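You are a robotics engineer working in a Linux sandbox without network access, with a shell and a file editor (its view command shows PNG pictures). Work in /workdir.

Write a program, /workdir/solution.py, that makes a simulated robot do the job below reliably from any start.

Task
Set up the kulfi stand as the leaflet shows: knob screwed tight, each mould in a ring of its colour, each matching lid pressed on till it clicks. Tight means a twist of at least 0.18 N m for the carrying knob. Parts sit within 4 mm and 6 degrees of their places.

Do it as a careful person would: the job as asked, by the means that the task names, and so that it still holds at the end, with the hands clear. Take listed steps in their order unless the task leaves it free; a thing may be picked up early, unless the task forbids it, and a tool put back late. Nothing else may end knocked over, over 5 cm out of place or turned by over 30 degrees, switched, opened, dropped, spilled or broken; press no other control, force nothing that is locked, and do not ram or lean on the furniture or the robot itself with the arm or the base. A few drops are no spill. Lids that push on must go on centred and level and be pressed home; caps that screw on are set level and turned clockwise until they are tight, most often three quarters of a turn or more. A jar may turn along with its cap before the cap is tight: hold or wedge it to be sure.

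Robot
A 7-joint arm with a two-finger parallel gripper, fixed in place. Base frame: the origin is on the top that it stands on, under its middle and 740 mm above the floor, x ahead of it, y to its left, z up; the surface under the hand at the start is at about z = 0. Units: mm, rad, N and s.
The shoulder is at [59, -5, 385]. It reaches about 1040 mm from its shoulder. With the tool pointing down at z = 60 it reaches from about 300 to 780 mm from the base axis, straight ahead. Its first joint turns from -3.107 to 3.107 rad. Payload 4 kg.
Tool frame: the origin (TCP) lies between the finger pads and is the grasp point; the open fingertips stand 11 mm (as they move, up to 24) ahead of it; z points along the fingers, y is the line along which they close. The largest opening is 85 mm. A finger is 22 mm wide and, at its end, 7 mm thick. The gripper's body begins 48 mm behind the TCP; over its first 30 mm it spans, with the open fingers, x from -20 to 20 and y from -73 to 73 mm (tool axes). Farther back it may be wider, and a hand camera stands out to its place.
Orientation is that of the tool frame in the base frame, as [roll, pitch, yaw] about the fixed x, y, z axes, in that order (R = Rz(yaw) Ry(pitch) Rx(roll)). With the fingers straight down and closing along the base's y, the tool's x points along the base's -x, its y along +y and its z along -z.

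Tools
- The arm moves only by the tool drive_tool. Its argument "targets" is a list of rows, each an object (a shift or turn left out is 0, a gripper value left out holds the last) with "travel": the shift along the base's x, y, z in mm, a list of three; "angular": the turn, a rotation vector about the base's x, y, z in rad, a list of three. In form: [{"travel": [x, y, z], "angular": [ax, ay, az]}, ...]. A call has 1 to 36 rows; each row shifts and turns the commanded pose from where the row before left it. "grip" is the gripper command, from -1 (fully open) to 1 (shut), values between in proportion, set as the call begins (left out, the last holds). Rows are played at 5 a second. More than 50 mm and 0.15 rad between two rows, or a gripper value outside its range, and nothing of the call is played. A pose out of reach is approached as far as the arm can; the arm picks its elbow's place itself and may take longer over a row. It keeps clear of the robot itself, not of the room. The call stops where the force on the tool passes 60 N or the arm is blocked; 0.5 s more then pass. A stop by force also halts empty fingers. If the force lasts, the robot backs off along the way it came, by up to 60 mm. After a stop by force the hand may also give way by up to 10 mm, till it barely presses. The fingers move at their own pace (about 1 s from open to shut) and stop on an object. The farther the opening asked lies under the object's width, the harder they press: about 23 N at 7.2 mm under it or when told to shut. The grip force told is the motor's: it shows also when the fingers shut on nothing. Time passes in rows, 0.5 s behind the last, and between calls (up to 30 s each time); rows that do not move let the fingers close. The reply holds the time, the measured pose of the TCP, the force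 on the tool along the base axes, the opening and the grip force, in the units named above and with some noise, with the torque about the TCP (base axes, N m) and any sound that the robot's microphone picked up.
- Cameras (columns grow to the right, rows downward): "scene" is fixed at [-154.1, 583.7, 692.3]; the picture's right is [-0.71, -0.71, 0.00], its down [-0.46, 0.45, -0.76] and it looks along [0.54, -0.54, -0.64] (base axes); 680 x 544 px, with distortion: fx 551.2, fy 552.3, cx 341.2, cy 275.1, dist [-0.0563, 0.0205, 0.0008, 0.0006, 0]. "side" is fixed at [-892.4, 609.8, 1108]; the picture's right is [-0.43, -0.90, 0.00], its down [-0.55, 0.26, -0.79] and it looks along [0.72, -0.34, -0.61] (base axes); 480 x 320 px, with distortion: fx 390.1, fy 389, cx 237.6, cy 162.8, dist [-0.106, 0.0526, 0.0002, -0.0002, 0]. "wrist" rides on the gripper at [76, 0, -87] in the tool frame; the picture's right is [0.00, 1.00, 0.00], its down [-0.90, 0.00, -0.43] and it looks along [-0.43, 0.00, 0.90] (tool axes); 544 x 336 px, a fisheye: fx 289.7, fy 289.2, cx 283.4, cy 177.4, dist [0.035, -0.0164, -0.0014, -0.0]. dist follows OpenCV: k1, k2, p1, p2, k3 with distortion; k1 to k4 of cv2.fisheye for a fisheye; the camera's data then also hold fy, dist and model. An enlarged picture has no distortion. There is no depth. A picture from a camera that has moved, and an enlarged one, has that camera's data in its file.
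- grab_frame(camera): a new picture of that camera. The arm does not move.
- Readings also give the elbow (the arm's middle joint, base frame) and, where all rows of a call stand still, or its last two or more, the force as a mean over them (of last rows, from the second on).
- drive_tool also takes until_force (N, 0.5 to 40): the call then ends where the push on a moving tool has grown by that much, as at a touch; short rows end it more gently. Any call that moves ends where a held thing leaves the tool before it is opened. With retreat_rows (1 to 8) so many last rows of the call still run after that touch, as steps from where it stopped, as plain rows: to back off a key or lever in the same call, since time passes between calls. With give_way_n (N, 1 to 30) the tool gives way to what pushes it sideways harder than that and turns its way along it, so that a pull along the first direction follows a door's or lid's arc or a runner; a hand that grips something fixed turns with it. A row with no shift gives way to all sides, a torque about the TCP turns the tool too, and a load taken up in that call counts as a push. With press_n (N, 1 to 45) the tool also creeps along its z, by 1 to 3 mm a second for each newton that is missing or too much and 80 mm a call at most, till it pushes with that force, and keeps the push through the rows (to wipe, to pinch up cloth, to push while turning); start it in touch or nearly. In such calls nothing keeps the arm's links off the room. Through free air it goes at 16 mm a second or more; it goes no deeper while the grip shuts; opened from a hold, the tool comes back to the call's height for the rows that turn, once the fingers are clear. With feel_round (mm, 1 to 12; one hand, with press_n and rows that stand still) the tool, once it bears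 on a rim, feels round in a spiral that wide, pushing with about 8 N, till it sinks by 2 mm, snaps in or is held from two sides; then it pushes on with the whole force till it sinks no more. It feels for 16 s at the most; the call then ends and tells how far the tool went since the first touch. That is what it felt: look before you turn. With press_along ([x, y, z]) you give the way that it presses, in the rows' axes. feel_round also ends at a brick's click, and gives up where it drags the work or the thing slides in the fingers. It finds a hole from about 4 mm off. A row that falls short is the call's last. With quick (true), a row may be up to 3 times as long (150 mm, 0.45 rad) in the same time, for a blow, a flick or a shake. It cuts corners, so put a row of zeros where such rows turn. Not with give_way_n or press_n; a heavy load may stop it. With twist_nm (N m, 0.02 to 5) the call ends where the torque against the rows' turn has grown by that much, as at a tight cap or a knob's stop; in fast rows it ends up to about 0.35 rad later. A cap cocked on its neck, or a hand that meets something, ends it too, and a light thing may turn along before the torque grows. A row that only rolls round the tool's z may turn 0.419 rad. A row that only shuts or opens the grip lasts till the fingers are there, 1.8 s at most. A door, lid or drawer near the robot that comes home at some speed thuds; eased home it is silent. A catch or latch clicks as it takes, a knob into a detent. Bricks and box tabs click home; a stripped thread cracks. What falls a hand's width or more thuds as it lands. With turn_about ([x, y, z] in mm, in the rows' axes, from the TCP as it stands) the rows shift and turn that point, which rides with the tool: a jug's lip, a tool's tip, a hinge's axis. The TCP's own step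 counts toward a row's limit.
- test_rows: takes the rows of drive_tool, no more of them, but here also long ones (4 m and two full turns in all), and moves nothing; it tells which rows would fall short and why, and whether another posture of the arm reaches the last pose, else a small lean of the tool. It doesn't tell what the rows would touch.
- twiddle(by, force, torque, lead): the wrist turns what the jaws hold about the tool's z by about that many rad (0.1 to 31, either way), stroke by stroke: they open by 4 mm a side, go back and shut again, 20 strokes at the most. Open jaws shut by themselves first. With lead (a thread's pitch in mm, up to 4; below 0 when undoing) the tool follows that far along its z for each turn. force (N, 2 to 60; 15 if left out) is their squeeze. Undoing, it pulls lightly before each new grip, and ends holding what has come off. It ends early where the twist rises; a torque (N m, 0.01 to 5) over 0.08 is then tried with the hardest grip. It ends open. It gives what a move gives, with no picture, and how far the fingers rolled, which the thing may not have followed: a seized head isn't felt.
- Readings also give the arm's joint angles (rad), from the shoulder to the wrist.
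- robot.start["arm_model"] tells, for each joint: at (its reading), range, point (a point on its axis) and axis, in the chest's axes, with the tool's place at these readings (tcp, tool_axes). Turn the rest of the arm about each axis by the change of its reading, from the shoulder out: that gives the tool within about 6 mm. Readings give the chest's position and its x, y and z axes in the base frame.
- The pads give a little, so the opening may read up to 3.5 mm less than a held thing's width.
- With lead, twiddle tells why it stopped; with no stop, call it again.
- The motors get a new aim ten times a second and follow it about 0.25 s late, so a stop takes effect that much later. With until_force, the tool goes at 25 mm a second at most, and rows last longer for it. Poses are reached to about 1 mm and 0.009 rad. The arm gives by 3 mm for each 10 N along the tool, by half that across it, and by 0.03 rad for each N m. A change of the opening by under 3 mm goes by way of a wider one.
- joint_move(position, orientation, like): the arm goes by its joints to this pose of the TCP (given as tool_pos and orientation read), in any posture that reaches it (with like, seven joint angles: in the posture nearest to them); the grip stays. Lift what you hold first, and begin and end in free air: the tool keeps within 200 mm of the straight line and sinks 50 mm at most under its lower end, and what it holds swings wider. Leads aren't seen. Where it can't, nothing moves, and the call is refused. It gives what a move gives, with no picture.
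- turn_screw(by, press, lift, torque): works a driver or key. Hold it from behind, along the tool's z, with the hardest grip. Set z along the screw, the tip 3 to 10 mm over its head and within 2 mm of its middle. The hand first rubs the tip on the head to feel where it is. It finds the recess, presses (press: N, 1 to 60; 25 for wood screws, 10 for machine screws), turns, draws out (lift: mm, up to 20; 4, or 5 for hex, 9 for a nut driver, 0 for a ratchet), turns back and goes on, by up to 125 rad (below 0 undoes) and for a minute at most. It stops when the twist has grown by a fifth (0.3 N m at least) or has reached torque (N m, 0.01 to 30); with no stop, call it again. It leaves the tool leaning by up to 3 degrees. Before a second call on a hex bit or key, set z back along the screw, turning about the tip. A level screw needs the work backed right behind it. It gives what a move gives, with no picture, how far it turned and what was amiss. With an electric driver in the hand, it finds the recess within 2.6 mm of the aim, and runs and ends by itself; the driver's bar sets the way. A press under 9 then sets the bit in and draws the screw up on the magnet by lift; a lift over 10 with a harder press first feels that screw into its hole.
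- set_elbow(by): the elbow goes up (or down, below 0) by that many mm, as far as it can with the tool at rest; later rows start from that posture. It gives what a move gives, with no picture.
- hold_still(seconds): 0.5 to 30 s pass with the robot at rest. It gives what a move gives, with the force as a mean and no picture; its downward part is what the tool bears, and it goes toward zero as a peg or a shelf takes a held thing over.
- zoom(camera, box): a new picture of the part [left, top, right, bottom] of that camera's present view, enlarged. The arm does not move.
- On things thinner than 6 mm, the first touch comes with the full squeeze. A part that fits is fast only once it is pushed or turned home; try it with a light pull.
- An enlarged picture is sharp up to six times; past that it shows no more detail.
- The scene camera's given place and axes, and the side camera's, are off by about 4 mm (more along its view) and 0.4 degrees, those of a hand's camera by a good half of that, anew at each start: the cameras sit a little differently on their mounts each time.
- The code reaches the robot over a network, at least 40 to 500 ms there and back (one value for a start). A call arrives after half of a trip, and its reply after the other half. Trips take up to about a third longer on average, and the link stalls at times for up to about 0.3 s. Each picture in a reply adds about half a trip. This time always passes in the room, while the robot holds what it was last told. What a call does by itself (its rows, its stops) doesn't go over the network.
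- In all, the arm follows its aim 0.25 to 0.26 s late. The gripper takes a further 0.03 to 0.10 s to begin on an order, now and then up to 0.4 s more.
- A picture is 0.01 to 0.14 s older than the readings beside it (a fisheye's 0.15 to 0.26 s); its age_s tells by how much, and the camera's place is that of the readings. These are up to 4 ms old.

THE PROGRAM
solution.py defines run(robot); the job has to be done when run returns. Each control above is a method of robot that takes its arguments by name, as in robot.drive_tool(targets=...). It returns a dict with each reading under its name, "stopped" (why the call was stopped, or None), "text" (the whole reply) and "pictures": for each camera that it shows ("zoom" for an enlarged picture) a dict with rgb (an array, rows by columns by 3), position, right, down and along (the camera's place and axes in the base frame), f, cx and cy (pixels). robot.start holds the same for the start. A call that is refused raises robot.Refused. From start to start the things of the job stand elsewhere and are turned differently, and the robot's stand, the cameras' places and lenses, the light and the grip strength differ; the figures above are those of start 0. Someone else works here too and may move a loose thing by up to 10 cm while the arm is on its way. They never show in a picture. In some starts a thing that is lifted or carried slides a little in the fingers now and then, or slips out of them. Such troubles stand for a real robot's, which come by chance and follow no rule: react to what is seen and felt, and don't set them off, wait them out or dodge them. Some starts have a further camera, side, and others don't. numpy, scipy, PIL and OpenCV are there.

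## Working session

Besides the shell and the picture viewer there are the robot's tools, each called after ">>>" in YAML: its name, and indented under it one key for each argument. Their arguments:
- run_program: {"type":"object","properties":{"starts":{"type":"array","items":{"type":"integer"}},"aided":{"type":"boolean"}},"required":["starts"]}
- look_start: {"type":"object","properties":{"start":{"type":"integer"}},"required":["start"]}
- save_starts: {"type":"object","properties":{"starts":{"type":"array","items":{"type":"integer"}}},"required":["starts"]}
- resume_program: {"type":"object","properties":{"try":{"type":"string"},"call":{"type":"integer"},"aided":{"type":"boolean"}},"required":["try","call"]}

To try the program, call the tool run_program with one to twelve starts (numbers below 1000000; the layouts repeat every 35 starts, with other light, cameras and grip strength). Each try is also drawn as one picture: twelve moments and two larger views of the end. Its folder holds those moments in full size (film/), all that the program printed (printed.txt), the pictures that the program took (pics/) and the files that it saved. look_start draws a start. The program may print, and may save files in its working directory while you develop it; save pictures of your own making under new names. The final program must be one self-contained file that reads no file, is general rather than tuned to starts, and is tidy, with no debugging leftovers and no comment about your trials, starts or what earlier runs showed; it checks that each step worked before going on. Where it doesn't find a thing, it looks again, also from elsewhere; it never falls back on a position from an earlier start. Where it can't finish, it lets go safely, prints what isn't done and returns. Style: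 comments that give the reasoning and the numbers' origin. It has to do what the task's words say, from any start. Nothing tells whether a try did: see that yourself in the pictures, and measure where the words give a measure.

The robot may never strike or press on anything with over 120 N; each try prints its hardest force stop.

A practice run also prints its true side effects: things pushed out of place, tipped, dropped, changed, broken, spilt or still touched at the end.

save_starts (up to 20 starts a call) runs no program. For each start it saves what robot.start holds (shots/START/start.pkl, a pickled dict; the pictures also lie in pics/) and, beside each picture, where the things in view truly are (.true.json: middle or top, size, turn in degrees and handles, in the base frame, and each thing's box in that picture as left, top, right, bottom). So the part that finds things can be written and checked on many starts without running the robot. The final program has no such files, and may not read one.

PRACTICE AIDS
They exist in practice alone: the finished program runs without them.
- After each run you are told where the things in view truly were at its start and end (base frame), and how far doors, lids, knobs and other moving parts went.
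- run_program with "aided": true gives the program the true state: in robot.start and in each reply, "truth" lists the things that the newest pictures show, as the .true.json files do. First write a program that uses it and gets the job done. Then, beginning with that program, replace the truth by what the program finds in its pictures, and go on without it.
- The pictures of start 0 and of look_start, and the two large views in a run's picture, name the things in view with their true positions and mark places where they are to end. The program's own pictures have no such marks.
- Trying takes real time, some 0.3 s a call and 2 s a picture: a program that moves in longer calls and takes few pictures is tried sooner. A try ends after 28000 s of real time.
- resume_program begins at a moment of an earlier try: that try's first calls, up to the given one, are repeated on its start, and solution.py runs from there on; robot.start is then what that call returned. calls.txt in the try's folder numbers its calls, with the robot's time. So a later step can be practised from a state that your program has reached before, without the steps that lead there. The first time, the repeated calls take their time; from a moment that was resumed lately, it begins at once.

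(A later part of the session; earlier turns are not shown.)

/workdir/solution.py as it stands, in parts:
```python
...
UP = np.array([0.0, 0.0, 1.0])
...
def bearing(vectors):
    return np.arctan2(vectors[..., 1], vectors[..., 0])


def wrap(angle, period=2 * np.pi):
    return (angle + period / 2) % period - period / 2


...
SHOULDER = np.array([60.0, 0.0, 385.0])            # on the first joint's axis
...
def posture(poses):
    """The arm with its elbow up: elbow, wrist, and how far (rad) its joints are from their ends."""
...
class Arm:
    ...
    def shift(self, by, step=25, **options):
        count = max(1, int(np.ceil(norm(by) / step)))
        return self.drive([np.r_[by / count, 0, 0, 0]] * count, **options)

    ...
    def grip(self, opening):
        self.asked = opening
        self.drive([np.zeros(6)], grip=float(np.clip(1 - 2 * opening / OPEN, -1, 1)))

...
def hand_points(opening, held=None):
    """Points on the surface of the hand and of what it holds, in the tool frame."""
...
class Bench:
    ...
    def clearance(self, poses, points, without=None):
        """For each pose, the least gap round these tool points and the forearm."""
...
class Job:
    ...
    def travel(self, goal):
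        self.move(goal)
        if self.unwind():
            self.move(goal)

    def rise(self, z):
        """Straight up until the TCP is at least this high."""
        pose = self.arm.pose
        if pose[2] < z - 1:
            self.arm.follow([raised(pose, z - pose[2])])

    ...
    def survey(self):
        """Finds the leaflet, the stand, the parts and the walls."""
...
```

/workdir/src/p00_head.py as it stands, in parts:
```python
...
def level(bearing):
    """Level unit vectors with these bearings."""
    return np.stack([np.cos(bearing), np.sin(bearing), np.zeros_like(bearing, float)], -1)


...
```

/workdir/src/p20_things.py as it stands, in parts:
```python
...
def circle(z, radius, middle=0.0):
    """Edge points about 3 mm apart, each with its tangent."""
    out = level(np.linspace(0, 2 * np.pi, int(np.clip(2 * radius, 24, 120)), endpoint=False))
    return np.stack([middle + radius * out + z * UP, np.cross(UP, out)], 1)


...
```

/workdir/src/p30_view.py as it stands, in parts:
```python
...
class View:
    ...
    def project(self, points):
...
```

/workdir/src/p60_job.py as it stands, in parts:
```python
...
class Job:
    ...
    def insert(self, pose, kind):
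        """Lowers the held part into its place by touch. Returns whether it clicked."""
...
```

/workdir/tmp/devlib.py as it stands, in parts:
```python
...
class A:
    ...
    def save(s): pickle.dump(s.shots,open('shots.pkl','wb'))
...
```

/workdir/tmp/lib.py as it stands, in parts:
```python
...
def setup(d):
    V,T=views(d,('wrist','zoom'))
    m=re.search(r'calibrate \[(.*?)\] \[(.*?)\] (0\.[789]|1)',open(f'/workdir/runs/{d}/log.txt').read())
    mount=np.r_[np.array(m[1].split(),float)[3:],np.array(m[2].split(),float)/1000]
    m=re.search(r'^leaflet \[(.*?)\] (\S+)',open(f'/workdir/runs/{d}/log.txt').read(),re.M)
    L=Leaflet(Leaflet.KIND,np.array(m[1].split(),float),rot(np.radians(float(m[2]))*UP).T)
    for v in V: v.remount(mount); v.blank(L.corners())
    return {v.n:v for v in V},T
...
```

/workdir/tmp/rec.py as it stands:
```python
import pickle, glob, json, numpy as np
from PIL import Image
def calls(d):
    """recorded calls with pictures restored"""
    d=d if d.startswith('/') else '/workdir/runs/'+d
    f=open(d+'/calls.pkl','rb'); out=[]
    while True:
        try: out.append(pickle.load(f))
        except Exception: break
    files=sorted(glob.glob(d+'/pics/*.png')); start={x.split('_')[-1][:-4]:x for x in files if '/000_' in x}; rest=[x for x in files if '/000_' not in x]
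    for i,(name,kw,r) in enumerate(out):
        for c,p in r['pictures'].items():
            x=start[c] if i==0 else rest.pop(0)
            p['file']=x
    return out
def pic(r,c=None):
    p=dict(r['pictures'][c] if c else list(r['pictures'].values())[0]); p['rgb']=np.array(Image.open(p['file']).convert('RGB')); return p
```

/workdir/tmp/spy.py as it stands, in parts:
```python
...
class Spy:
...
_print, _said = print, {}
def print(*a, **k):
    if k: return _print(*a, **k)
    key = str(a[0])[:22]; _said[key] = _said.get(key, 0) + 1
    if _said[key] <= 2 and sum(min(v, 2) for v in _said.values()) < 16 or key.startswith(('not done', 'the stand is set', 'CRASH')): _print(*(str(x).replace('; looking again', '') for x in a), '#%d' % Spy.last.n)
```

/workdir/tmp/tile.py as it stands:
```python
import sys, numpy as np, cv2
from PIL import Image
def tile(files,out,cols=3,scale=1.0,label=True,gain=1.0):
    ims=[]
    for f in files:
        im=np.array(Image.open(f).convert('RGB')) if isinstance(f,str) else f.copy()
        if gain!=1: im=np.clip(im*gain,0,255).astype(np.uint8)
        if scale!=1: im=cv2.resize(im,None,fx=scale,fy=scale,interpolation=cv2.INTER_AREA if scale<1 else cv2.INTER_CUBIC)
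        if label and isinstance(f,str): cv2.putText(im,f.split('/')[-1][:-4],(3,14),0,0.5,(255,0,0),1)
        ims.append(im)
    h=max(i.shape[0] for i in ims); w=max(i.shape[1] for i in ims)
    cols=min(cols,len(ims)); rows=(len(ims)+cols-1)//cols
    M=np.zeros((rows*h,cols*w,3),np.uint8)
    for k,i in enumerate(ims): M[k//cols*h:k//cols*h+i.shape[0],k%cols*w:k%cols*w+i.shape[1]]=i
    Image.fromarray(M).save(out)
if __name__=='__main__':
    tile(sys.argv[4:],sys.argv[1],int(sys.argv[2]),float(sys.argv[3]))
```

>>> run_program:
  starts: [1,4,6,7,9,10,11,15]
  aided: true

```text
start 1: the program ran to its end; ended at 652 s after 373 calls; force stops 0; side effects: none; picture: runs/027_start1/film.png
truly, at the start (base frame, mm): kulfi stand middle [425.0, -35.0, 44.0], turned -46.0 degrees; spacer tube middle [734.0, 12.0, 18.0], turned 118.0 degrees; ring rack middle [263.0, 133.0, 15.0], turned -51.0 degrees; kulfi mould middle [482.0, -166.0, 40.0], turned 171.0 degrees; kulfi mould middle [731.0, -177.0, 40.0], turned -54.0 degrees; kulfi mould middle [800.0, -7.0, 40.0], turned 175.0 degrees; kulfi mould middle [319.0, -126.0, 40.0], turned -59.0 degrees; kulfi mould middle [517.0, 95.0, 40.0], turned 35.0 degrees; kulfi mould middle [703.0, -80.0, 40.0], turned 56.0 degrees; carrying knob middle [443.0, 218.0, 29.0], turned -150.0 degrees; mould lid middle [632.0, -182.0, 7.0], turned -103.0 degrees; mould lid middle [572.0, -257.0, 7.0], turned 136.0 degrees; mould lid middle [375.0, -233.0, 7.0], turned -102.0 degrees; mould lid middle [467.0, -286.0, 7.0], turned -131.0 degrees; mould lid middle [607.0, -86.0, 7.0], turned 46.0 degrees; mould lid middle [683.0, -248.0, 7.0], turned 76.0 degrees
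truly, at the end (base frame, mm): kulfi stand middle [423.0, -38.0, 44.0], turned -48.0 degrees; spacer tube middle [422.0, -38.0, 25.0], turned 115.0 degrees; ring rack middle [422.0, -38.0, 58.0], turned -48.0 degrees; kulfi mould middle [464.0, -85.0, 47.0], turned 171.0 degrees; kulfi mould middle [484.0, -26.0, 47.0], turned -163.0 degrees; kulfi mould middle [403.0, -96.0, 47.0], turned -118.0 degrees; kulfi mould middle [380.0, 9.0, 47.0], turned -23.0 degrees; kulfi mould middle [361.0, -50.0, 47.0], turned 22.0 degrees; kulfi mould middle [441.0, 21.0, 47.0], turned 59.0 degrees; carrying knob middle [423.0, -38.0, 101.0], turned -167.0 degrees; mould lid middle [380.0, 9.0, 84.0], turned 110.0 degrees; mould lid middle [361.0, -50.0, 84.0], turned 153.0 degrees; mould lid middle [441.0, 21.0, 84.0], turned -70.0 degrees; mould lid middle [464.0, -85.0, 84.0], turned -100.0 degrees; mould lid middle [484.0, -26.0, 84.0], turned 15.0 degrees; mould lid middle [403.0, -96.0, 84.0], turned -91.0 degrees
the green mould slipped out of the fingers #185
the green mould was dropped #186
the stand is set up #373

start 4: the program ran to its end; ended at 886 s after 398 calls; force stops 0; side effects: none; picture: runs/027_start4/film.png
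truly, at the start (base frame, mm): kulfi stand middle [432.0, -156.0, 44.0], turned -45.0 degrees; spacer tube middle [561.0, -208.0, 18.0], turned 72.0 degrees; ring rack middle [294.0, 25.0, 15.0], turned -43.0 degrees; kulfi mould middle [738.0, -339.0, 40.0], turned 67.0 degrees; kulfi mould middle [487.0, -16.0, 40.0], turned 26.0 degrees; kulfi mould middle [606.0, -278.0, 40.0], turned 67.0 degrees; kulfi mould middle [368.0, -409.0, 40.0], turned 126.0 degrees; kulfi mould middle [674.0, -209.0, 40.0], turned 2.0 degrees; kulfi mould middle [720.0, -142.0, 40.0], turned -139.0 degrees; carrying knob middle [383.0, 105.0, 29.0], turned 149.0 degrees; mould lid middle [324.0, -265.0, 7.0], turned 34.0 degrees; mould lid middle [487.0, -348.0, 7.0], turned -90.0 degrees; mould lid middle [637.0, -376.0, 7.0], turned -161.0 degrees; mould lid middle [549.0, -431.0, 7.0], turned 147.0 degrees; mould lid middle [518.0, -252.0, 7.0], turned 70.0 degrees; mould lid middle [800.0, -220.0, 7.0], turned 6.0 degrees
truly, at the end (base frame, mm): kulfi stand middle [432.0, -155.0, 44.0], turned -45.0 degrees; spacer tube middle [431.0, -154.0, 25.0], turned 72.0 degrees; ring rack middle [431.0, -154.0, 58.0], turned -45.0 degrees; kulfi mould middle [738.0, -339.0, 40.0], turned 67.0 degrees; kulfi mould middle [492.0, -138.0, 47.0], turned 24.0 degrees; kulfi mould middle [416.0, -214.0, 47.0], turned 67.0 degrees; kulfi mould middle [387.0, -110.0, 47.0], turned 78.0 degrees; kulfi mould middle [371.0, -171.0, 47.0], turned 113.0 degrees; kulfi mould middle [447.0, -94.0, 47.0], turned 8.0 degrees; carrying knob middle [431.0, -154.0, 101.0], turned 130.0 degrees; mould lid middle [324.0, -265.0, 7.0], turned 34.0 degrees; mould lid middle [487.0, -348.0, 7.0], turned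 -90.0 degrees; mould lid middle [637.0, -376.0, 7.0], turned -161.0 degrees; mould lid middle [549.0, -431.0, 7.0], turned 147.0 degrees; mould lid middle [518.0, -252.0, 7.0], turned 70.0 degrees; mould lid middle [800.0, -220.0, 7.0], turned 6.0 degrees
there is no room to grip the green mould #226
there is no room to grip the green mould #247
not done: mould, lid, lid, lid, lid, lid, lid #398

start 6: the program ran to its end; ended at 623 s after 337 calls; force stops 0; side effects: none; picture: runs/027_start6/film.png
truly, at the start (base frame, mm): kulfi stand middle [391.0, -97.0, 44.0], turned 138.0 degrees; spacer tube middle [589.0, -142.0, 18.0], turned -118.0 degrees; ring rack middle [280.0, 111.0, 15.0], turned -10.0 degrees; kulfi mould middle [738.0, -197.0, 40.0], turned -19.0 degrees; kulfi mould middle [757.0, -75.0, 40.0], turned 18.0 degrees; kulfi mould middle [680.0, -46.0, 40.0], turned -137.0 degrees; kulfi mould middle [491.0, -345.0, 40.0], turned 127.0 degrees; kulfi mould middle [618.0, -83.0, 40.0], turned 139.0 degrees; kulfi mould middle [678.0, -141.0, 40.0], turned 65.0 degrees; carrying knob middle [504.0, 33.0, 29.0], turned 97.0 degrees; mould lid middle [440.0, -255.0, 7.0], turned -80.0 degrees; mould lid middle [313.0, -267.0, 7.0], turned -30.0 degrees; mould lid middle [617.0, -290.0, 7.0], turned -117.0 degrees; mould lid middle [559.0, -376.0, 7.0], turned 165.0 degrees; mould lid middle [410.0, -334.0, 7.0], turned 129.0 degrees; mould lid middle [535.0, -216.0, 7.0], turned -97.0 degrees
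truly, at the end (base frame, mm): kulfi stand middle [391.0, -97.0, 44.0], turned 138.0 degrees; spacer tube middle [391.0, -97.0, 25.0], turned -119.0 degrees; ring rack middle [392.0, -97.0, 58.0], turned 19.0 degrees; kulfi mould middle [333.0, -117.0, 47.0], turned -116.0 degrees; kulfi mould middle [405.0, -36.0, 47.0], turned 70.0 degrees; kulfi mould middle [438.0, -137.0, 47.0], turned -121.0 degrees; kulfi mould middle [450.0, -78.0, 47.0], turned 94.0 degrees; kulfi mould middle [379.0, -157.0, 47.0], turned 137.0 degrees; kulfi mould middle [345.0, -55.0, 47.0], turned 7.0 degrees; carrying knob middle [391.0, -97.0, 101.0], turned 82.0 degrees; mould lid middle [450.0, -78.0, 84.0], turned -125.0 degrees; mould lid middle [379.0, -157.0, 84.0], turned -93.0 degrees; mould lid middle [438.0, -137.0, 84.0], turned -50.0 degrees; mould lid middle [333.0, -117.0, 84.0], turned -23.0 degrees; mould lid middle [405.0, -36.0, 84.0], turned 129.0 degrees; mould lid middle [345.0, -55.0, 84.0], turned -159.0 degrees
the stand is set up #337

start 7: the program ran to its end; ended at 772 s after 367 calls; force stops 0; side effects: none; picture: runs/027_start7/film.png
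truly, at the start (base frame, mm): kulfi stand middle [432.0, -85.0, 44.0], turned -45.0 degrees; spacer tube middle [419.0, 192.0, 18.0], turned -102.0 degrees; ring rack middle [313.0, 96.0, 15.0], turned -40.0 degrees; kulfi mould middle [348.0, -241.0, 40.0], turned -116.0 degrees; kulfi mould middle [450.0, -275.0, 40.0], turned 91.0 degrees; kulfi mould middle [660.0, -198.0, 40.0], turned 118.0 degrees; kulfi mould middle [585.0, -290.0, 40.0], turned -120.0 degrees; kulfi mould middle [743.0, -147.0, 40.0], turned -18.0 degrees; kulfi mould middle [452.0, 141.0, 40.0], turned -126.0 degrees; carrying knob middle [304.0, -195.0, 29.0], turned 10.0 degrees; mould lid middle [643.0, -53.0, 7.0], turned 143.0 degrees; mould lid middle [824.0, -74.0, 7.0], turned -117.0 degrees; mould lid middle [594.0, -161.0, 7.0], turned -23.0 degrees; mould lid middle [505.0, -338.0, 7.0], turned -111.0 degrees; mould lid middle [703.0, -268.0, 7.0], turned 96.0 degrees; mould lid middle [498.0, 43.0, 7.0], turned -49.0 degrees
truly, at the end (base frame, mm): kulfi stand middle [431.0, -86.0, 44.0], turned -45.0 degrees; spacer tube middle [430.0, -85.0, 25.0], turned -104.0 degrees; ring rack middle [431.0, -85.0, 58.0], turned -45.0 degrees; kulfi mould middle [474.0, -129.0, 47.0], turned -109.0 degrees; kulfi mould middle [371.0, -102.0, 47.0], turned 39.0 degrees; kulfi mould middle [415.0, -146.0, 47.0], turned -35.0 degrees; kulfi mould middle [386.0, -41.0, 47.0], turned -59.0 degrees; kulfi mould middle [489.0, -69.0, 47.0], turned -15.0 degrees; kulfi mould middle [446.0, -26.0, 47.0], turned -126.0 degrees; carrying knob middle [431.0, -85.0, 101.0], turned -4.0 degrees; mould lid middle [386.0, -41.0, 84.0], turned 50.0 degrees; mould lid middle [371.0, -102.0,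 84.0], turned -38.0 degrees; mould lid middle [446.0, -26.0, 84.0], turned -17.0 degrees; mould lid middle [474.0, -129.0, 84.0], turned -114.0 degrees; mould lid middle [489.0, -69.0, 84.0], turned -3.0 degrees; mould lid middle [415.0, -146.0, 84.0], turned -25.0 degrees
the stand is set up #367

start 9: the program ran to its end; ended at 822 s after 396 calls; force stops 0; side effects: none; picture: runs/027_start9/film.png
truly, at the start (base frame, mm): kulfi stand middle [446.0, -62.0, 44.0], turned -46.0 degrees; spacer tube middle [698.0, 13.0, 18.0], turned -7.0 degrees; ring rack middle [255.0, 106.0, 15.0], turned -29.0 degrees; kulfi mould middle [546.0, -181.0, 40.0], turned 82.0 degrees; kulfi mould middle [777.0, 122.0, 40.0], turned 41.0 degrees; kulfi mould middle [622.0, -156.0, 40.0], turned -102.0 degrees; kulfi mould middle [648.0, -369.0, 40.0], turned 166.0 degrees; kulfi mould middle [795.0, -150.0, 40.0], turned 170.0 degrees; kulfi mould middle [599.0, 42.0, 40.0], turned -81.0 degrees; carrying knob middle [446.0, 157.0, 29.0], turned -46.0 degrees; mould lid middle [370.0, -224.0, 7.0], turned -158.0 degrees; mould lid middle [680.0, -101.0, 7.0], turned 119.0 degrees; mould lid middle [685.0, -214.0, 7.0], turned 38.0 degrees; mould lid middle [597.0, -244.0, 7.0], turned 153.0 degrees; mould lid middle [429.0, -391.0, 7.0], turned 167.0 degrees; mould lid middle [452.0, -273.0, 7.0], turned 84.0 degrees
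truly, at the end (base frame, mm): kulfi stand middle [446.0, -63.0, 44.0], turned -46.0 degrees; spacer tube middle [446.0, -63.0, 25.0], turned -9.0 degrees; ring rack middle [445.0, -63.0, 58.0], turned -46.0 degrees; kulfi mould middle [402.0, -17.0, 47.0], turned 121.0 degrees; kulfi mould middle [385.0, -78.0, 47.0], turned 25.0 degrees; kulfi mould middle [463.0, -2.0, 47.0], turned -155.0 degrees; kulfi mould middle [648.0, -369.0, 40.0], turned 166.0 degrees; kulfi mould middle [505.0, -48.0, 47.0], turned 23.0 degrees; kulfi mould middle [428.0, -121.0, 47.0], turned -82.0 degrees; carrying knob middle [446.0, -62.0, 101.0], turned -63.0 degrees; mould lid middle [370.0, -224.0, 7.0], turned -158.0 degrees; mould lid middle [680.0, -101.0, 7.0], turned 119.0 degrees; mould lid middle [685.0, -214.0, 7.0], turned 38.0 degrees; mould lid middle [597.0, -244.0, 7.0], turned 153.0 degrees; mould lid middle [429.0, -391.0, 7.0], turned 167.0 degrees; mould lid middle [452.0, -273.0, 7.0], turned 84.0 degrees
there is no room to grip the green mould #245
there is no room to grip the green mould #260
not done: mould, lid, lid, lid, lid, lid, lid #396

start 10: the program ran to its end; ended at 650 s after 403 calls; force stops 0; side effects: none; picture: runs/027_start10/film.png
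truly, at the start (base frame, mm): kulfi stand middle [217.0, 184.0, 44.0], turned -1.0 degrees; spacer tube middle [374.0, 323.0, 18.0], turned -38.0 degrees; ring rack middle [-9.0, 262.0, 15.0], turned 0.0 degrees; kulfi mould middle [541.0, 164.0, 40.0], turned -156.0 degrees; kulfi mould middle [366.0, 196.0, 40.0], turned -155.0 degrees; kulfi mould middle [470.0, 441.0, 40.0], turned 179.0 degrees; kulfi mould middle [406.0, 396.0, 40.0], turned 57.0 degrees; kulfi mould middle [537.0, 496.0, 40.0], turned 101.0 degrees; kulfi mould middle [467.0, 221.0, 40.0], turned -60.0 degrees; carrying knob middle [22.0, 383.0, 29.0], turned 174.0 degrees; mould lid middle [489.0, 322.0, 7.0], turned 87.0 degrees; mould lid middle [241.0, 356.0, 7.0], turned 98.0 degrees; mould lid middle [378.0, 117.0, 7.0], turned 22.0 degrees; mould lid middle [490.0, -50.0, 7.0], turned 115.0 degrees; mould lid middle [302.0, 51.0, 7.0], turned -174.0 degrees; mould lid middle [465.0, 73.0, 7.0], turned -4.0 degrees
truly, at the end (base frame, mm): kulfi stand middle [222.0, 183.0, 44.0], turned -5.0 degrees; spacer tube middle [222.0, 182.0, 25.0], turned -60.0 degrees; ring rack middle [222.0, 184.0, 58.0], turned -5.0 degrees; kulfi mould middle [160.0, 189.0, 47.0], turned 56.0 degrees; kulfi mould middle [258.0, 234.0, 47.0], turned -77.0 degrees; kulfi mould middle [248.0, 128.0, 47.0], turned -153.0 degrees; kulfi mould middle [283.0, 179.0, 47.0], turned 40.0 degrees; kulfi mould middle [186.0, 132.0, 47.0], turned -35.0 degrees; kulfi mould middle [197.0, 240.0, 47.0], turned -105.0 degrees; carrying knob middle [222.0, 183.0, 101.0], turned 154.0 degrees; mould lid middle [283.0, 178.0, 84.0], turned 163.0 degrees; mould lid middle [186.0, 132.0, 84.0], turned -30.0 degrees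; mould lid middle [197.0, 240.0, 84.0], turned 115.0 degrees; mould lid middle [160.0, 189.0, 84.0], turned -131.0 degrees; mould lid middle [258.0, 234.0, 84.0], turned -99.0 degrees; mould lid middle [248.0, 128.0, 84.0], turned -71.0 degrees
the stand is set up #403

start 11: the program ran to its end; ended at 655 s after 384 calls; force stops 0; side effects: none; picture: runs/027_start11/film.png
truly, at the start (base frame, mm): kulfi stand middle [443.0, -78.0, 44.0], turned -47.0 degrees; spacer tube middle [624.0, -107.0, 18.0], turned 83.0 degrees; ring rack middle [286.0, 105.0, 15.0], turned -40.0 degrees; kulfi mould middle [822.0, -126.0, 40.0], turned 79.0 degrees; kulfi mould middle [606.0, -186.0, 40.0], turned -138.0 degrees; kulfi mould middle [792.0, -37.0, 40.0], turned 0.0 degrees; kulfi mould middle [712.0, -296.0, 40.0], turned -34.0 degrees; kulfi mould middle [869.0, -62.0, 40.0], turned -169.0 degrees; kulfi mould middle [690.0, -40.0, 40.0], turned -119.0 degrees; carrying knob middle [533.0, 10.0, 29.0], turned 25.0 degrees; mould lid middle [518.0, -244.0, 7.0], turned -23.0 degrees; mould lid middle [709.0, -194.0, 7.0], turned -139.0 degrees; mould lid middle [425.0, -323.0, 7.0], turned 145.0 degrees; mould lid middle [725.0, -114.0, 7.0], turned -143.0 degrees; mould lid middle [799.0, -212.0, 7.0], turned -95.0 degrees; mould lid middle [507.0, -390.0, 7.0], turned -69.0 degrees
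truly, at the end (base frame, mm): kulfi stand middle [442.0, -79.0, 44.0], turned -50.0 degrees; spacer tube middle [442.0, -79.0, 25.0], turned 80.0 degrees; ring rack middle [441.0, -78.0, 58.0], turned -49.0 degrees; kulfi mould middle [481.0, -126.0, 47.0], turned -71.0 degrees; kulfi mould middle [380.0, -89.0, 47.0], turned 178.0 degrees; kulfi mould middle [420.0, -138.0, 47.0], turned -55.0 degrees; kulfi mould middle [400.0, -32.0, 47.0], turned -58.0 degrees; kulfi mould middle [502.0, -67.0, 47.0], turned 64.0 degrees; kulfi mould middle [462.0, -19.0, 47.0], turned -118.0 degrees; carrying knob middle [441.0, -79.0, 101.0], turned 8.0 degrees; mould lid middle [400.0, -32.0, 84.0], turned 0.0 degrees; mould lid middle [502.0, -67.0, 84.0], turned -122.0 degrees; mould lid middle [420.0, -138.0, 84.0], turned 84.0 degrees; mould lid middle [481.0, -126.0, 84.0], turned -52.0 degrees; mould lid middle [380.0, -89.0, 84.0], turned 32.0 degrees; mould lid middle [462.0, -19.0, 84.0], turned -30.0 degrees
the stand is set up #384

start 15: the program ran to its end; ended at 764 s after 401 calls; force stops 0; side effects: none; picture: runs/027_start15/film.png
truly, at the start (base frame, mm): kulfi stand middle [363.0, 302.0, 44.0], turned 2.0 degrees; spacer tube middle [521.0, 536.0, 18.0], turned -82.0 degrees; ring rack middle [120.0, 287.0, 15.0], turned 9.0 degrees; kulfi mould middle [601.0, 72.0, 40.0], turned -9.0 degrees; kulfi mould middle [656.0, 374.0, 40.0], turned 11.0 degrees; kulfi mould middle [629.0, 511.0, 40.0], turned 47.0 degrees; kulfi mould middle [487.0, 464.0, 40.0], turned -39.0 degrees; kulfi mould middle [651.0, 582.0, 40.0], turned 116.0 degrees; kulfi mould middle [521.0, 589.0, 40.0], turned 79.0 degrees; carrying knob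 middle [398.0, 446.0, 29.0], turned 70.0 degrees; mould lid middle [264.0, 172.0, 7.0], turned 176.0 degrees; mould lid middle [588.0, 269.0, 7.0], turned -124.0 degrees; mould lid middle [682.0, 147.0, 7.0], turned 166.0 degrees; mould lid middle [506.0, 63.0, 7.0], turned 115.0 degrees; mould lid middle [511.0, 319.0, 7.0], turned -22.0 degrees; mould lid middle [518.0, 167.0, 7.0], turned 102.0 degrees
truly, at the end (base frame, mm): kulfi stand middle [363.0, 303.0, 44.0], turned 2.0 degrees; spacer tube middle [363.0, 303.0, 25.0], turned -81.0 degrees; ring rack middle [363.0, 303.0, 58.0], turned 3.0 degrees; kulfi mould middle [425.0, 306.0, 47.0], turned 46.0 degrees; kulfi mould middle [334.0, 248.0, 47.0], turned -36.0 degrees; kulfi mould middle [330.0, 355.0, 47.0], turned -46.0 degrees; kulfi mould middle [300.0, 301.0, 47.0], turned -4.0 degrees; kulfi mould middle [392.0, 358.0, 50.0], turned 23.0 degrees; kulfi mould middle [396.0, 251.0, 47.0], turned 55.0 degrees; carrying knob middle [363.0, 303.0, 101.0], turned 51.0 degrees; mould lid middle [300.0, 301.0, 84.0], turned -105.0 degrees; mould lid middle [334.0, 248.0, 84.0], turned 6.0 degrees; mould lid middle [330.0, 355.0, 84.0], turned 70.0 degrees; mould lid middle [425.0, 306.0, 84.0], turned 119.0 degrees; mould lid middle [395.0, 355.0, 86.0], turned -79.0 degrees; mould lid middle [396.0, 251.0, 84.0], turned 41.0 degrees
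the stand is set up #401
```

```bash
cd /workdir; for r in 027_start4 027_start9; do grep "^found\|^leaflet \|^pick.*-inf\|^nudge" runs/$r/log.txt | head -5 | cut -c1-200; done; grep -n "play\|done .*mould\|fitted .* mould\|peck\|inserted\|done .*lid\|feel\|pressed" runs/027_start15/log.txt | sed -e "s/'//g" | cut -c1-220
```

```text
leaflet [536.59  54.64   0.  ] 49.28801747467765 stand [ 430.99 -154.52    0.  ]
found 16 15 [(-45, 784), (44, 644), (134, 520)]
pick green mould [ 738.72 -338.36    0.  ] merit -inf None
nudge green mould [ 738.72 -338.36   40.  ] None
pick green mould [ 738.32 -338.26    0.  ] merit -inf None
leaflet [471.23 249.27   0.  ] 43.43712956115226 stand [446.11 -61.76   0.  ]
found 18 15 [(-45, 740), (44, 740), (134, 520)]
pick green mould [ 648.06 -368.61    0.  ] merit -inf None
nudge green mould [ 648.06 -368.61   40.  ] None
pick green mould [ 647.36 -368.38    0.  ] merit -inf None
93:   feel at 47.0
94:#41 drive_tool {press_n: 10, feel_round: 4, press_along: [0, 0, -1], n: 3, d: [0.0, 0.0, 0.0]} t 93.6 [363.8, 299.6, 47.8] F [0.1, -0.2, 0.5] Mz 0.03 w 23.9 q [ 0.7  0.9 -0.1  2.  -0.2  0.2  1.3] stopped in row 3: it 
95:   inserted -0.2 
126:   inserted -1.8 
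154:   inserted 0.5 
247:   play 1.7 4.2 0.639 | 2.0 4.2 0.644 | 3.6 4.2 0.640 | 4.3 4.2 0.632 | 5.6 4.2 0.610 | 7.0 4.2 0.601 | ([-0.7, 0.3, -0.5, 2.2], {centre: [363.0, 302.0, 44.0], yaw: 2.0, tilt: 0, foot_top_z: [0.0, 87.0]}) ([0.3, 0.3,
271:   inserted -0.3 
276:   fitted green mould [ 0.19 -0.41 -2.57] [0. 0.] 0.76 err [-1.3, 0.3, -2.6]
277:   done green mould clicked False truth ([-1.3, 0.3, -2.6], {centre: [301.0, 299.0, 47.0], yaw: -5.0, tilt: 0, foot_top_z: [7.0, 87.0]})
278:   fitted green mould [ 0.39 -0.69 -0.01] [0.   0.01] 0.66 err [-1.0, -0.1, -0.0]
305:   inserted -0.0 
310:   fitted yellow mould [-0.24  0.37 -0.93] [0.01 0.02] 0.57 err [-0.3, 1.0, -0.9]
311:   done yellow mould clicked False truth ([-0.3, 1.0, -0.9], {centre: [334.0, 246.0, 47.0], yaw: -39.0, tilt: 0, foot_top_z: [7.0, 87.0]})
312:   fitted yellow mould [-0.24  0.57 -0.  ] [0.01 0.02] 0.54 err [-0.2, 1.3, -0.0]
341:   inserted 0.7 
346:   fitted green mould [-0.07  0.29 -1.47] [-0.01 -0.  ] 0.64 err [0.7, 0.6, -1.5]
347:   done green mould clicked False truth ([0.7, 0.6, -1.5], {centre: [424.0, 305.0, 47.0], yaw: 47.0, tilt: 0, foot_top_z: [7.0, 87.0]})
348:   fitted green mould [ 0.11  0.05 -0.  ] [-0.02 -0.01] 0.64 err [0.6, 0.5, -0.0]
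371:   inserted 2.6 
376:   fitted pink mould [-0.56  0.31 -0.07] [ 0.01 -0.01] 0.81 err [0.4, 0.6, -0.1]
377:   done pink mould clicked False truth ([0.4, 0.6, -0.1], {centre: [328.0, 354.0, 47.0], yaw: -46.0, tilt: 0, foot_top_z: [7.0, 87.0]})
378:   fitted pink mould [-0.61  0.32 -0.  ] [ 0.01 -0.  ] 0.80 err [0.3, 0.7, -0.0]
399:   inserted 0.3 
404:   fitted pink mould [ 0.57 -0.58 -1.13] [-0.02 -0.  ] 0.85 err [-0.8, -0.6, -1.1]
405:   done pink mould clicked False truth ([-0.8, -0.6, -1.1], {centre: [397.0, 250.0, 47.0], yaw: 55.0, tilt: 0, foot_top_z: [7.0, 87.0]})
406:   fitted pink mould [ 0.73 -0.65 -0.02] [-0.02  0.  ] 0.82 err [-0.6, -0.7, -0.0]
428:   peck at 2.8
436:   peck at 3.2
444:   peck at 3.7
452:   peck at 3.5
459:   peck at 3.2
464:   peck at 3.4
472:   inserted 2.9 
477:   fitted yellow mould [ 0.04 -0.06 -1.05] [0.01 0.01] 0.41 err [0.9, -0.1, -4.1]
478:   done yellow mould clicked False truth ([0.9, -0.1, -4.1], {centre: [392.0, 358.0, 50.0], yaw: 23.0, tilt: 5, foot_top_z: [8.0, 93.0]})
479:   fitted yellow mould [ 0.09 -0.01  0.01] [0.01 0.02] 0.64 err [1.6, -0.1, -3.0]
499:   fitted yellow mould [0.19 0.65 0.  ] [0.01 0.  ] 0.70 err [1.9, 0.6, -3.0]
502:   feel at 3.8
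503:#304 drive_tool {press_n: 10, feel_round: 4, press_along: [0, 0, -1], n: 3, d: [0.0, 0.0, 0.0]} t 575.7 [393.8, 355.2, 104.7] F [-2.1, -0.7, 0.8] Mz 0.0 w 45.5 q [ 1.   0.8  0.4  1.8 -0.6  0.7 -1.6] stopped in row 3:
504:   inserted 2.8 snap
510:   done yellow lid clicked True truth ([-0.9, 2.4, -3.0], {centre: [395.0, 355.0, 86.0], yaw: -79.0, tilt: 7, foot_top_z: [76.0, 97.0]})
527:   fitted green mould [ 0.87 -0.19  0.  ] [-0.01 -0.  ] 0.56 err [0.2, 1.3, -0.0]
533:   feel at 7.2
534:#322 drive_tool {press_n: 10, feel_round: 4, press_along: [0, 0, -1], n: 3, d: [0.0, 0.0, 0.0]} t 610.4 [302.1, 300.5, 102.6] F [-0.5, 0.2, 1.1] Mz 0.0 w 45.4 q [ 1.   0.7  0.1  2.1 -0.1  0.3 -0.8] stopped in row 3: 
535:   inserted -2.6 snap
541:   done green lid clicked True truth ([1.1, -0.1, 0.2], {centre: [300.0, 301.0, 84.0], yaw: -105.0, tilt: 0, foot_top_z: [77.0, 90.0]})
561:   fitted pink mould [ 0.52 -0.03 -0.  ] [-0.01  0.01] 0.52 err [0.8, -0.1, -0.0]
566:   feel at 9.9
567:#339 drive_tool {press_n: 10, feel_round: 4, press_along: [0, 0, -1], n: 3, d: [0.0, 0.0, 0.0]} t 643.6 [397.4, 250.8, 101.4] F [-1.0, 0.0, 1.4] Mz -0.04 w 44.9 q [ 0.8  0.8  0.3  2.  -0.4  0.5 -1.3] stopped in row 3
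568:   inserted 0.1 snap
574:   done pink lid clicked True truth ([-0.3, 0.5, -0.8], {centre: [396.0, 251.0, 84.0], yaw: 41.0, tilt: 0, foot_top_z: [77.0, 90.0]})
591:   fitted yellow mould [ 0.89 -0.25 -0.  ] [ 0. -0.] 0.63 err [-0.0, 0.5, -0.0]
599:   feel at 7.1
600:#360 drive_tool {press_n: 10, feel_round: 4, press_along: [0, 0, -1], n: 3, d: [0.0, 0.0, 0.0]} t 686.8 [334.9, 246.0, 101.3] F [-0.6, -1.2, 2.3] Mz -0.03 w 45.5 q [ 0.6  0.7 -0.1  2.1  0.3  0.3  0.2] stopped in row 
601:   inserted -2.5 snap
607:   done yellow lid clicked True truth ([0.5, 0.8, -0.9], {centre: [334.0, 248.0, 84.0], yaw: 6.0, tilt: 0, foot_top_z: [77.0, 90.0]})
624:   fitted green mould [ 0.04  0.23 -0.  ] [-0.    0.01] 0.53 err [-0.3, -0.8, -0.0]
628:   feel at 7.4
629:#377 drive_tool {press_n: 10, feel_round: 4, press_along: [0, 0, -1], n: 3, d: [0.0, 0.0, 0.0]} t 720.6 [426.8, 314.3, 103.9] F [0.9, -0.7, 1.7] Mz 0.0 w 45.7 q [ 0.7  1.  -0.2  1.3  0.3  1.2  0.2] stopped in row 3: 
630:   inserted -2.1 snap
636:   done green lid clicked True truth ([-1.1, -0.2, -1.0], {centre: [425.0, 306.0, 84.0], yaw: 119.0, tilt: 0, foot_top_z: [77.0, 90.0]})
653:   fitted pink mould [ 0.31 -0.41 -0.01] [-0.  0.] 0.66 err [0.4, 0.2, -0.0]
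661:   inserted -0.0 snap
667:   done pink lid clicked True truth ([-0.8, 0.2, -1.0], {centre: [330.0, 355.0, 84.0], yaw: 70.0, tilt: 0, foot_top_z: [77.0, 90.0]})
```

View /workdir/runs/027_start4/film.png

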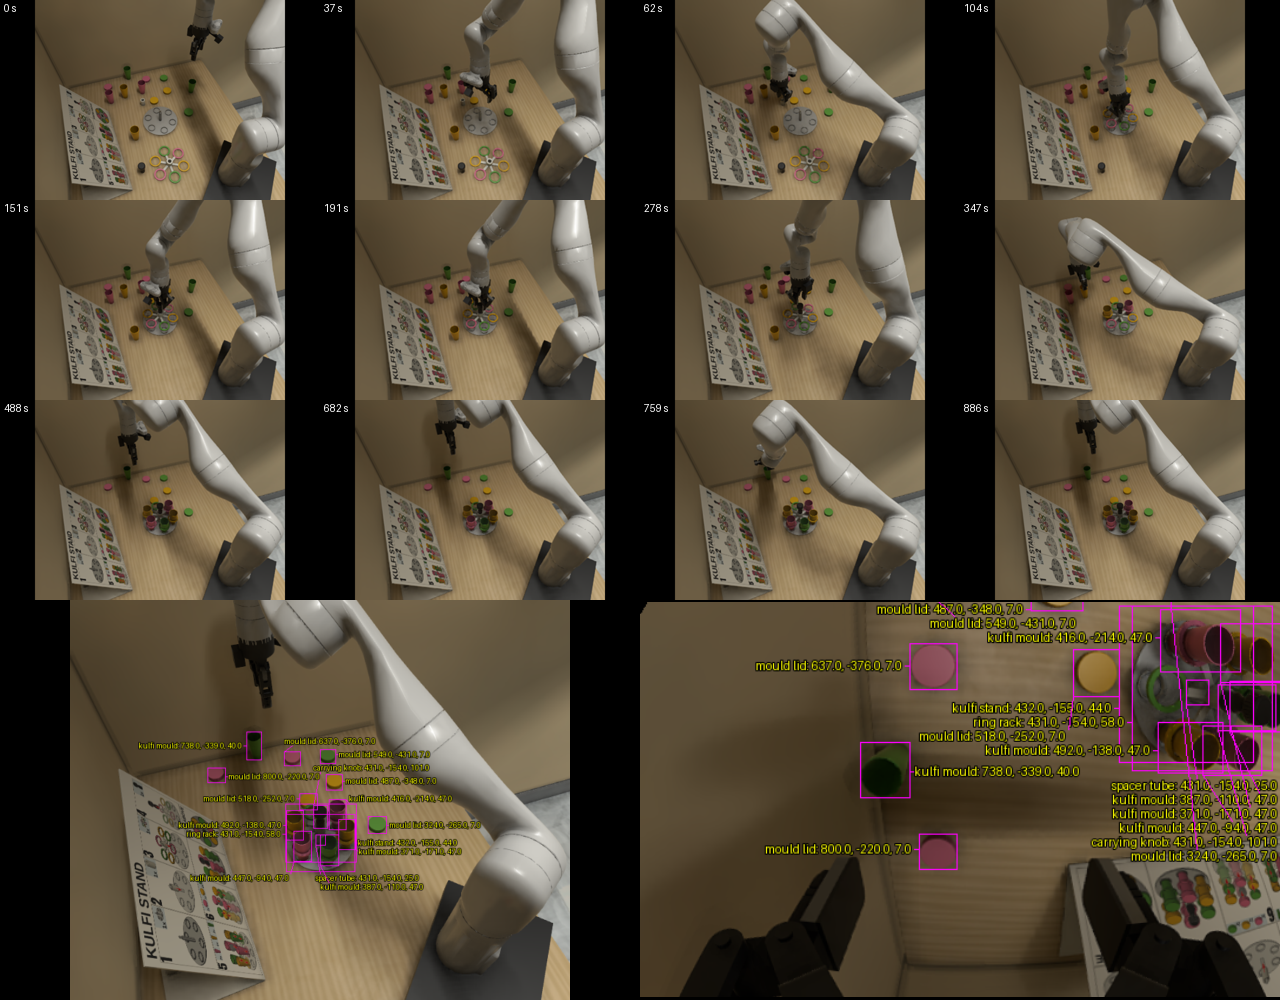

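```bash
cd /workdir && cat tmp/exp.py | head -40; cat > tmp/a8.py <<'E'
import sys; sys.path.insert(0,'/workdir/tmp')
from lib import *
V,T=setup('027_start4')
n=level(np.radians(-45.)); a=level(np.radians(45.))
ims=[]
cand=[v for k,v in V.items() if 226<k<250]
for v in cand[:6]:
    im=cv2.resize(np.clip(v.rgb*(150/np.percentile(v.rgb,70)),0,255).astype(np.uint8),(544,336),interpolation=cv2.INTER_AREA); s=544/v.rgb.shape[1],336/v.rgb.shape[0]
    for d,c in ((784,(0,255,255)),(804,(255,0,255))):
        for u in v.project(d*n+np.arange(100,500,20.)[:,None]*a)*s: cv2.circle(im,tuple(int(x) for x in u),1,c,-1)
    ims.append(im); print(v.n,v.eye,v.eye@n)
Image=__import__('PIL.Image').Image
Image.fromarray(np.vstack([np.hstack(ims[:2]),np.hstack(ims[2:4])])).save('tmp/v.png')
E
python3 tmp/a8.py
```

```text
def fk(model, q):
    pts, axs, at = np.array(model['point']), np.array(model['axis']), np.array(model['at'])
    R, t = np.eye(3), np.zeros(3)
    for p, a, d in zip(pts, axs, np.array(q) - at):
        r = rot(a * d); t = t + R @ (p - r @ p); R = R @ r
    return R @ model['tcp'] + t + [0, 0, 385], R @ np.array(model['tool_axes']).T
def run(robot):
    robot = Spy(robot); arm = Arm(robot); model = robot.start['arm_model']
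    def jm(tag, q=None, pose=None, like=None):
        if pose is None:
            p, R = fk(model, q); like = q
        else:
            p, R = pose[:3], tool_axes(pose).T
        try:
            kw = dict(position=p.tolist(), orientation=Rotation.from_matrix(R).as_euler('xyz').tolist())
            if like is not None: kw['like'] = [float(x) for x in like]
            arm.state = robot.joint_move(**kw)
            print(tag, 'ok', arm.state['time'], np.round(arm.state['tool_pos']), np.round(arm.state['joint angles'], 2))
            return True
        except robot.Refused as e:
            print(tag, 'REFUSED', e, np.round(p))
    plain = lambda a: [a, 0.2, 0, 2.25, 0, 0.25, 0]
    a = bearing(np.array([539, -256, 0]) - SHOULDER)
    arm.follow([lookout(a, 0)]); arm.grip(64)
    p = np.array([539, -256, 22, a, 0.]); arm.follow([raised(p, 100)]); arm.follow([p], until_force=6); arm.grip(0); print(arm.state['opening'])
    arm.follow([raised(p, 200)])
    for tw in ([0.3, 0.1, 0.9, 2.3, 2.7, -0.4, -2.7], [0.33, 0.14, 0.9, 2.26, 2.72, -0.42, -2.7], [-0.9, 0.3, -0.7, 2.0, -2.8, -0.8, 2.0]):
        print('---', tw)
        arm.follow([lookout(-0.4, 0) + np.r_[15 * level(-0.4) - 30 * UP, 0, 0.45]])
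        if not jm('twist', tw): continue
        arm.follow([np.array([427.1, -171.5, 299.6, arm.pose[3] + wrap(bearing(arm.tcp - SHOULDER) - arm.pose[3]), 0.45])]); print(arm.pose, arm.state['joint angles'], arm.state['opening'])
        ahead = bearing(arm.tcp - SHOULDER)
        if jm('same pose', pose=arm.pose, like=plain(ahead)): continue
        if jm('higher', pose=raised(arm.pose, 40), like=plain(ahead)): continue
        if jm('lookout', pose=lookout(ahead, 0), like=[ahead, 0.2, 0, 1.9, 0, 1.0, 0]): continue
        if jm('lower', pose=raised(arm.pose, -60), like=plain(ahead)): continue
        if jm('no like', pose=lookout(ahead, 0)): continue
234 [ 605.   -351.52  365.47] 676.3632420515935
236 [ 705.62 -320.97  344.37] 725.9092582009667
238 [ 681.03 -228.21  346.57] 642.9308501852181
240 [ 680.83 -228.91  314.77] 643.2847083388341
242 [ 704.92 -320.78  301.17] 725.28427197292
244 [ 603.91 -350.91  303.97] 675.1547894914779
```

View /workdir/tmp/v.png

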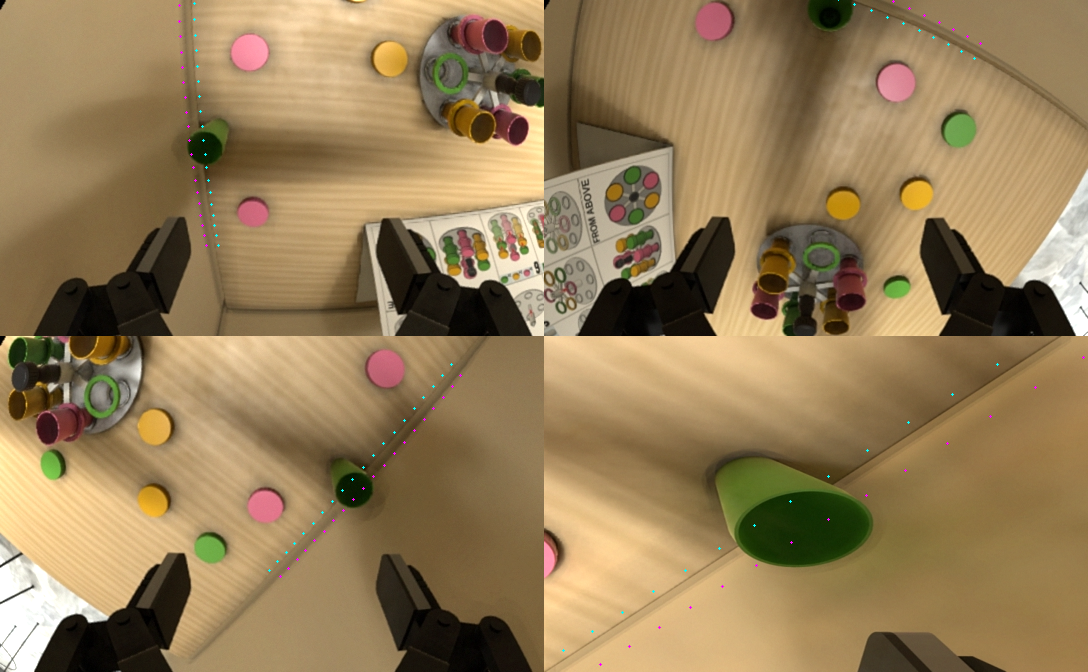

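```bash
cd /workdir && cat > tmp/exp.py <<'E'
def run(robot):
    robot = Spy(robot); job = Job(robot); robot.job = job; job.survey(); arm, b = job.arm, job.bench
    arm.grip(0); walls = b.walls; out = []
    for n, d in walls:
        a = np.cross(UP, n); cands = []
        for s in np.arange(-700, 700, 20):
            p = np.r_[(n * (d - 45) + a * s)[:2], 190, bearing(n), 0.95]
            p[3] = bearing(p[:3] - SHOULDER) + wrap(p[3] - bearing(p[:3] - SHOULDER))
            q = p + np.r_[70 * n, 0, 0]
            b.walls = [w for w in walls if w[0] is not n]
            if min(posture(p)[2], posture(q)[2]) > 0.15 and b.clearance(np.array([p, q]), hand_points(0)).min() > 25 and abs(bearing(p[:3] - SHOULDER)) < 1.6: cands.append(p)
        b.walls = walls
        if len(cands) < 3 or d == 520: continue
        for p in (cands[0], cands[-1]):
            try:
                job.travel(p)
                r = arm.shift(70 * n, until_force=2)
                P = arm.tcp + hand_points(0) @ arm.axes
                out.append((int(np.degrees(bearing(n))), int(d), round(float((P @ n).max() - d), 1), bool(r), int(p[:3] @ a)))
                arm.shift(-60 * n)
            except Trouble as e: out.append(str(e))
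    _print(out); job.rise(280)
E
cat src/p*.py tmp/spy.py tmp/exp.py > solution.py
```

```text
(no output)
```

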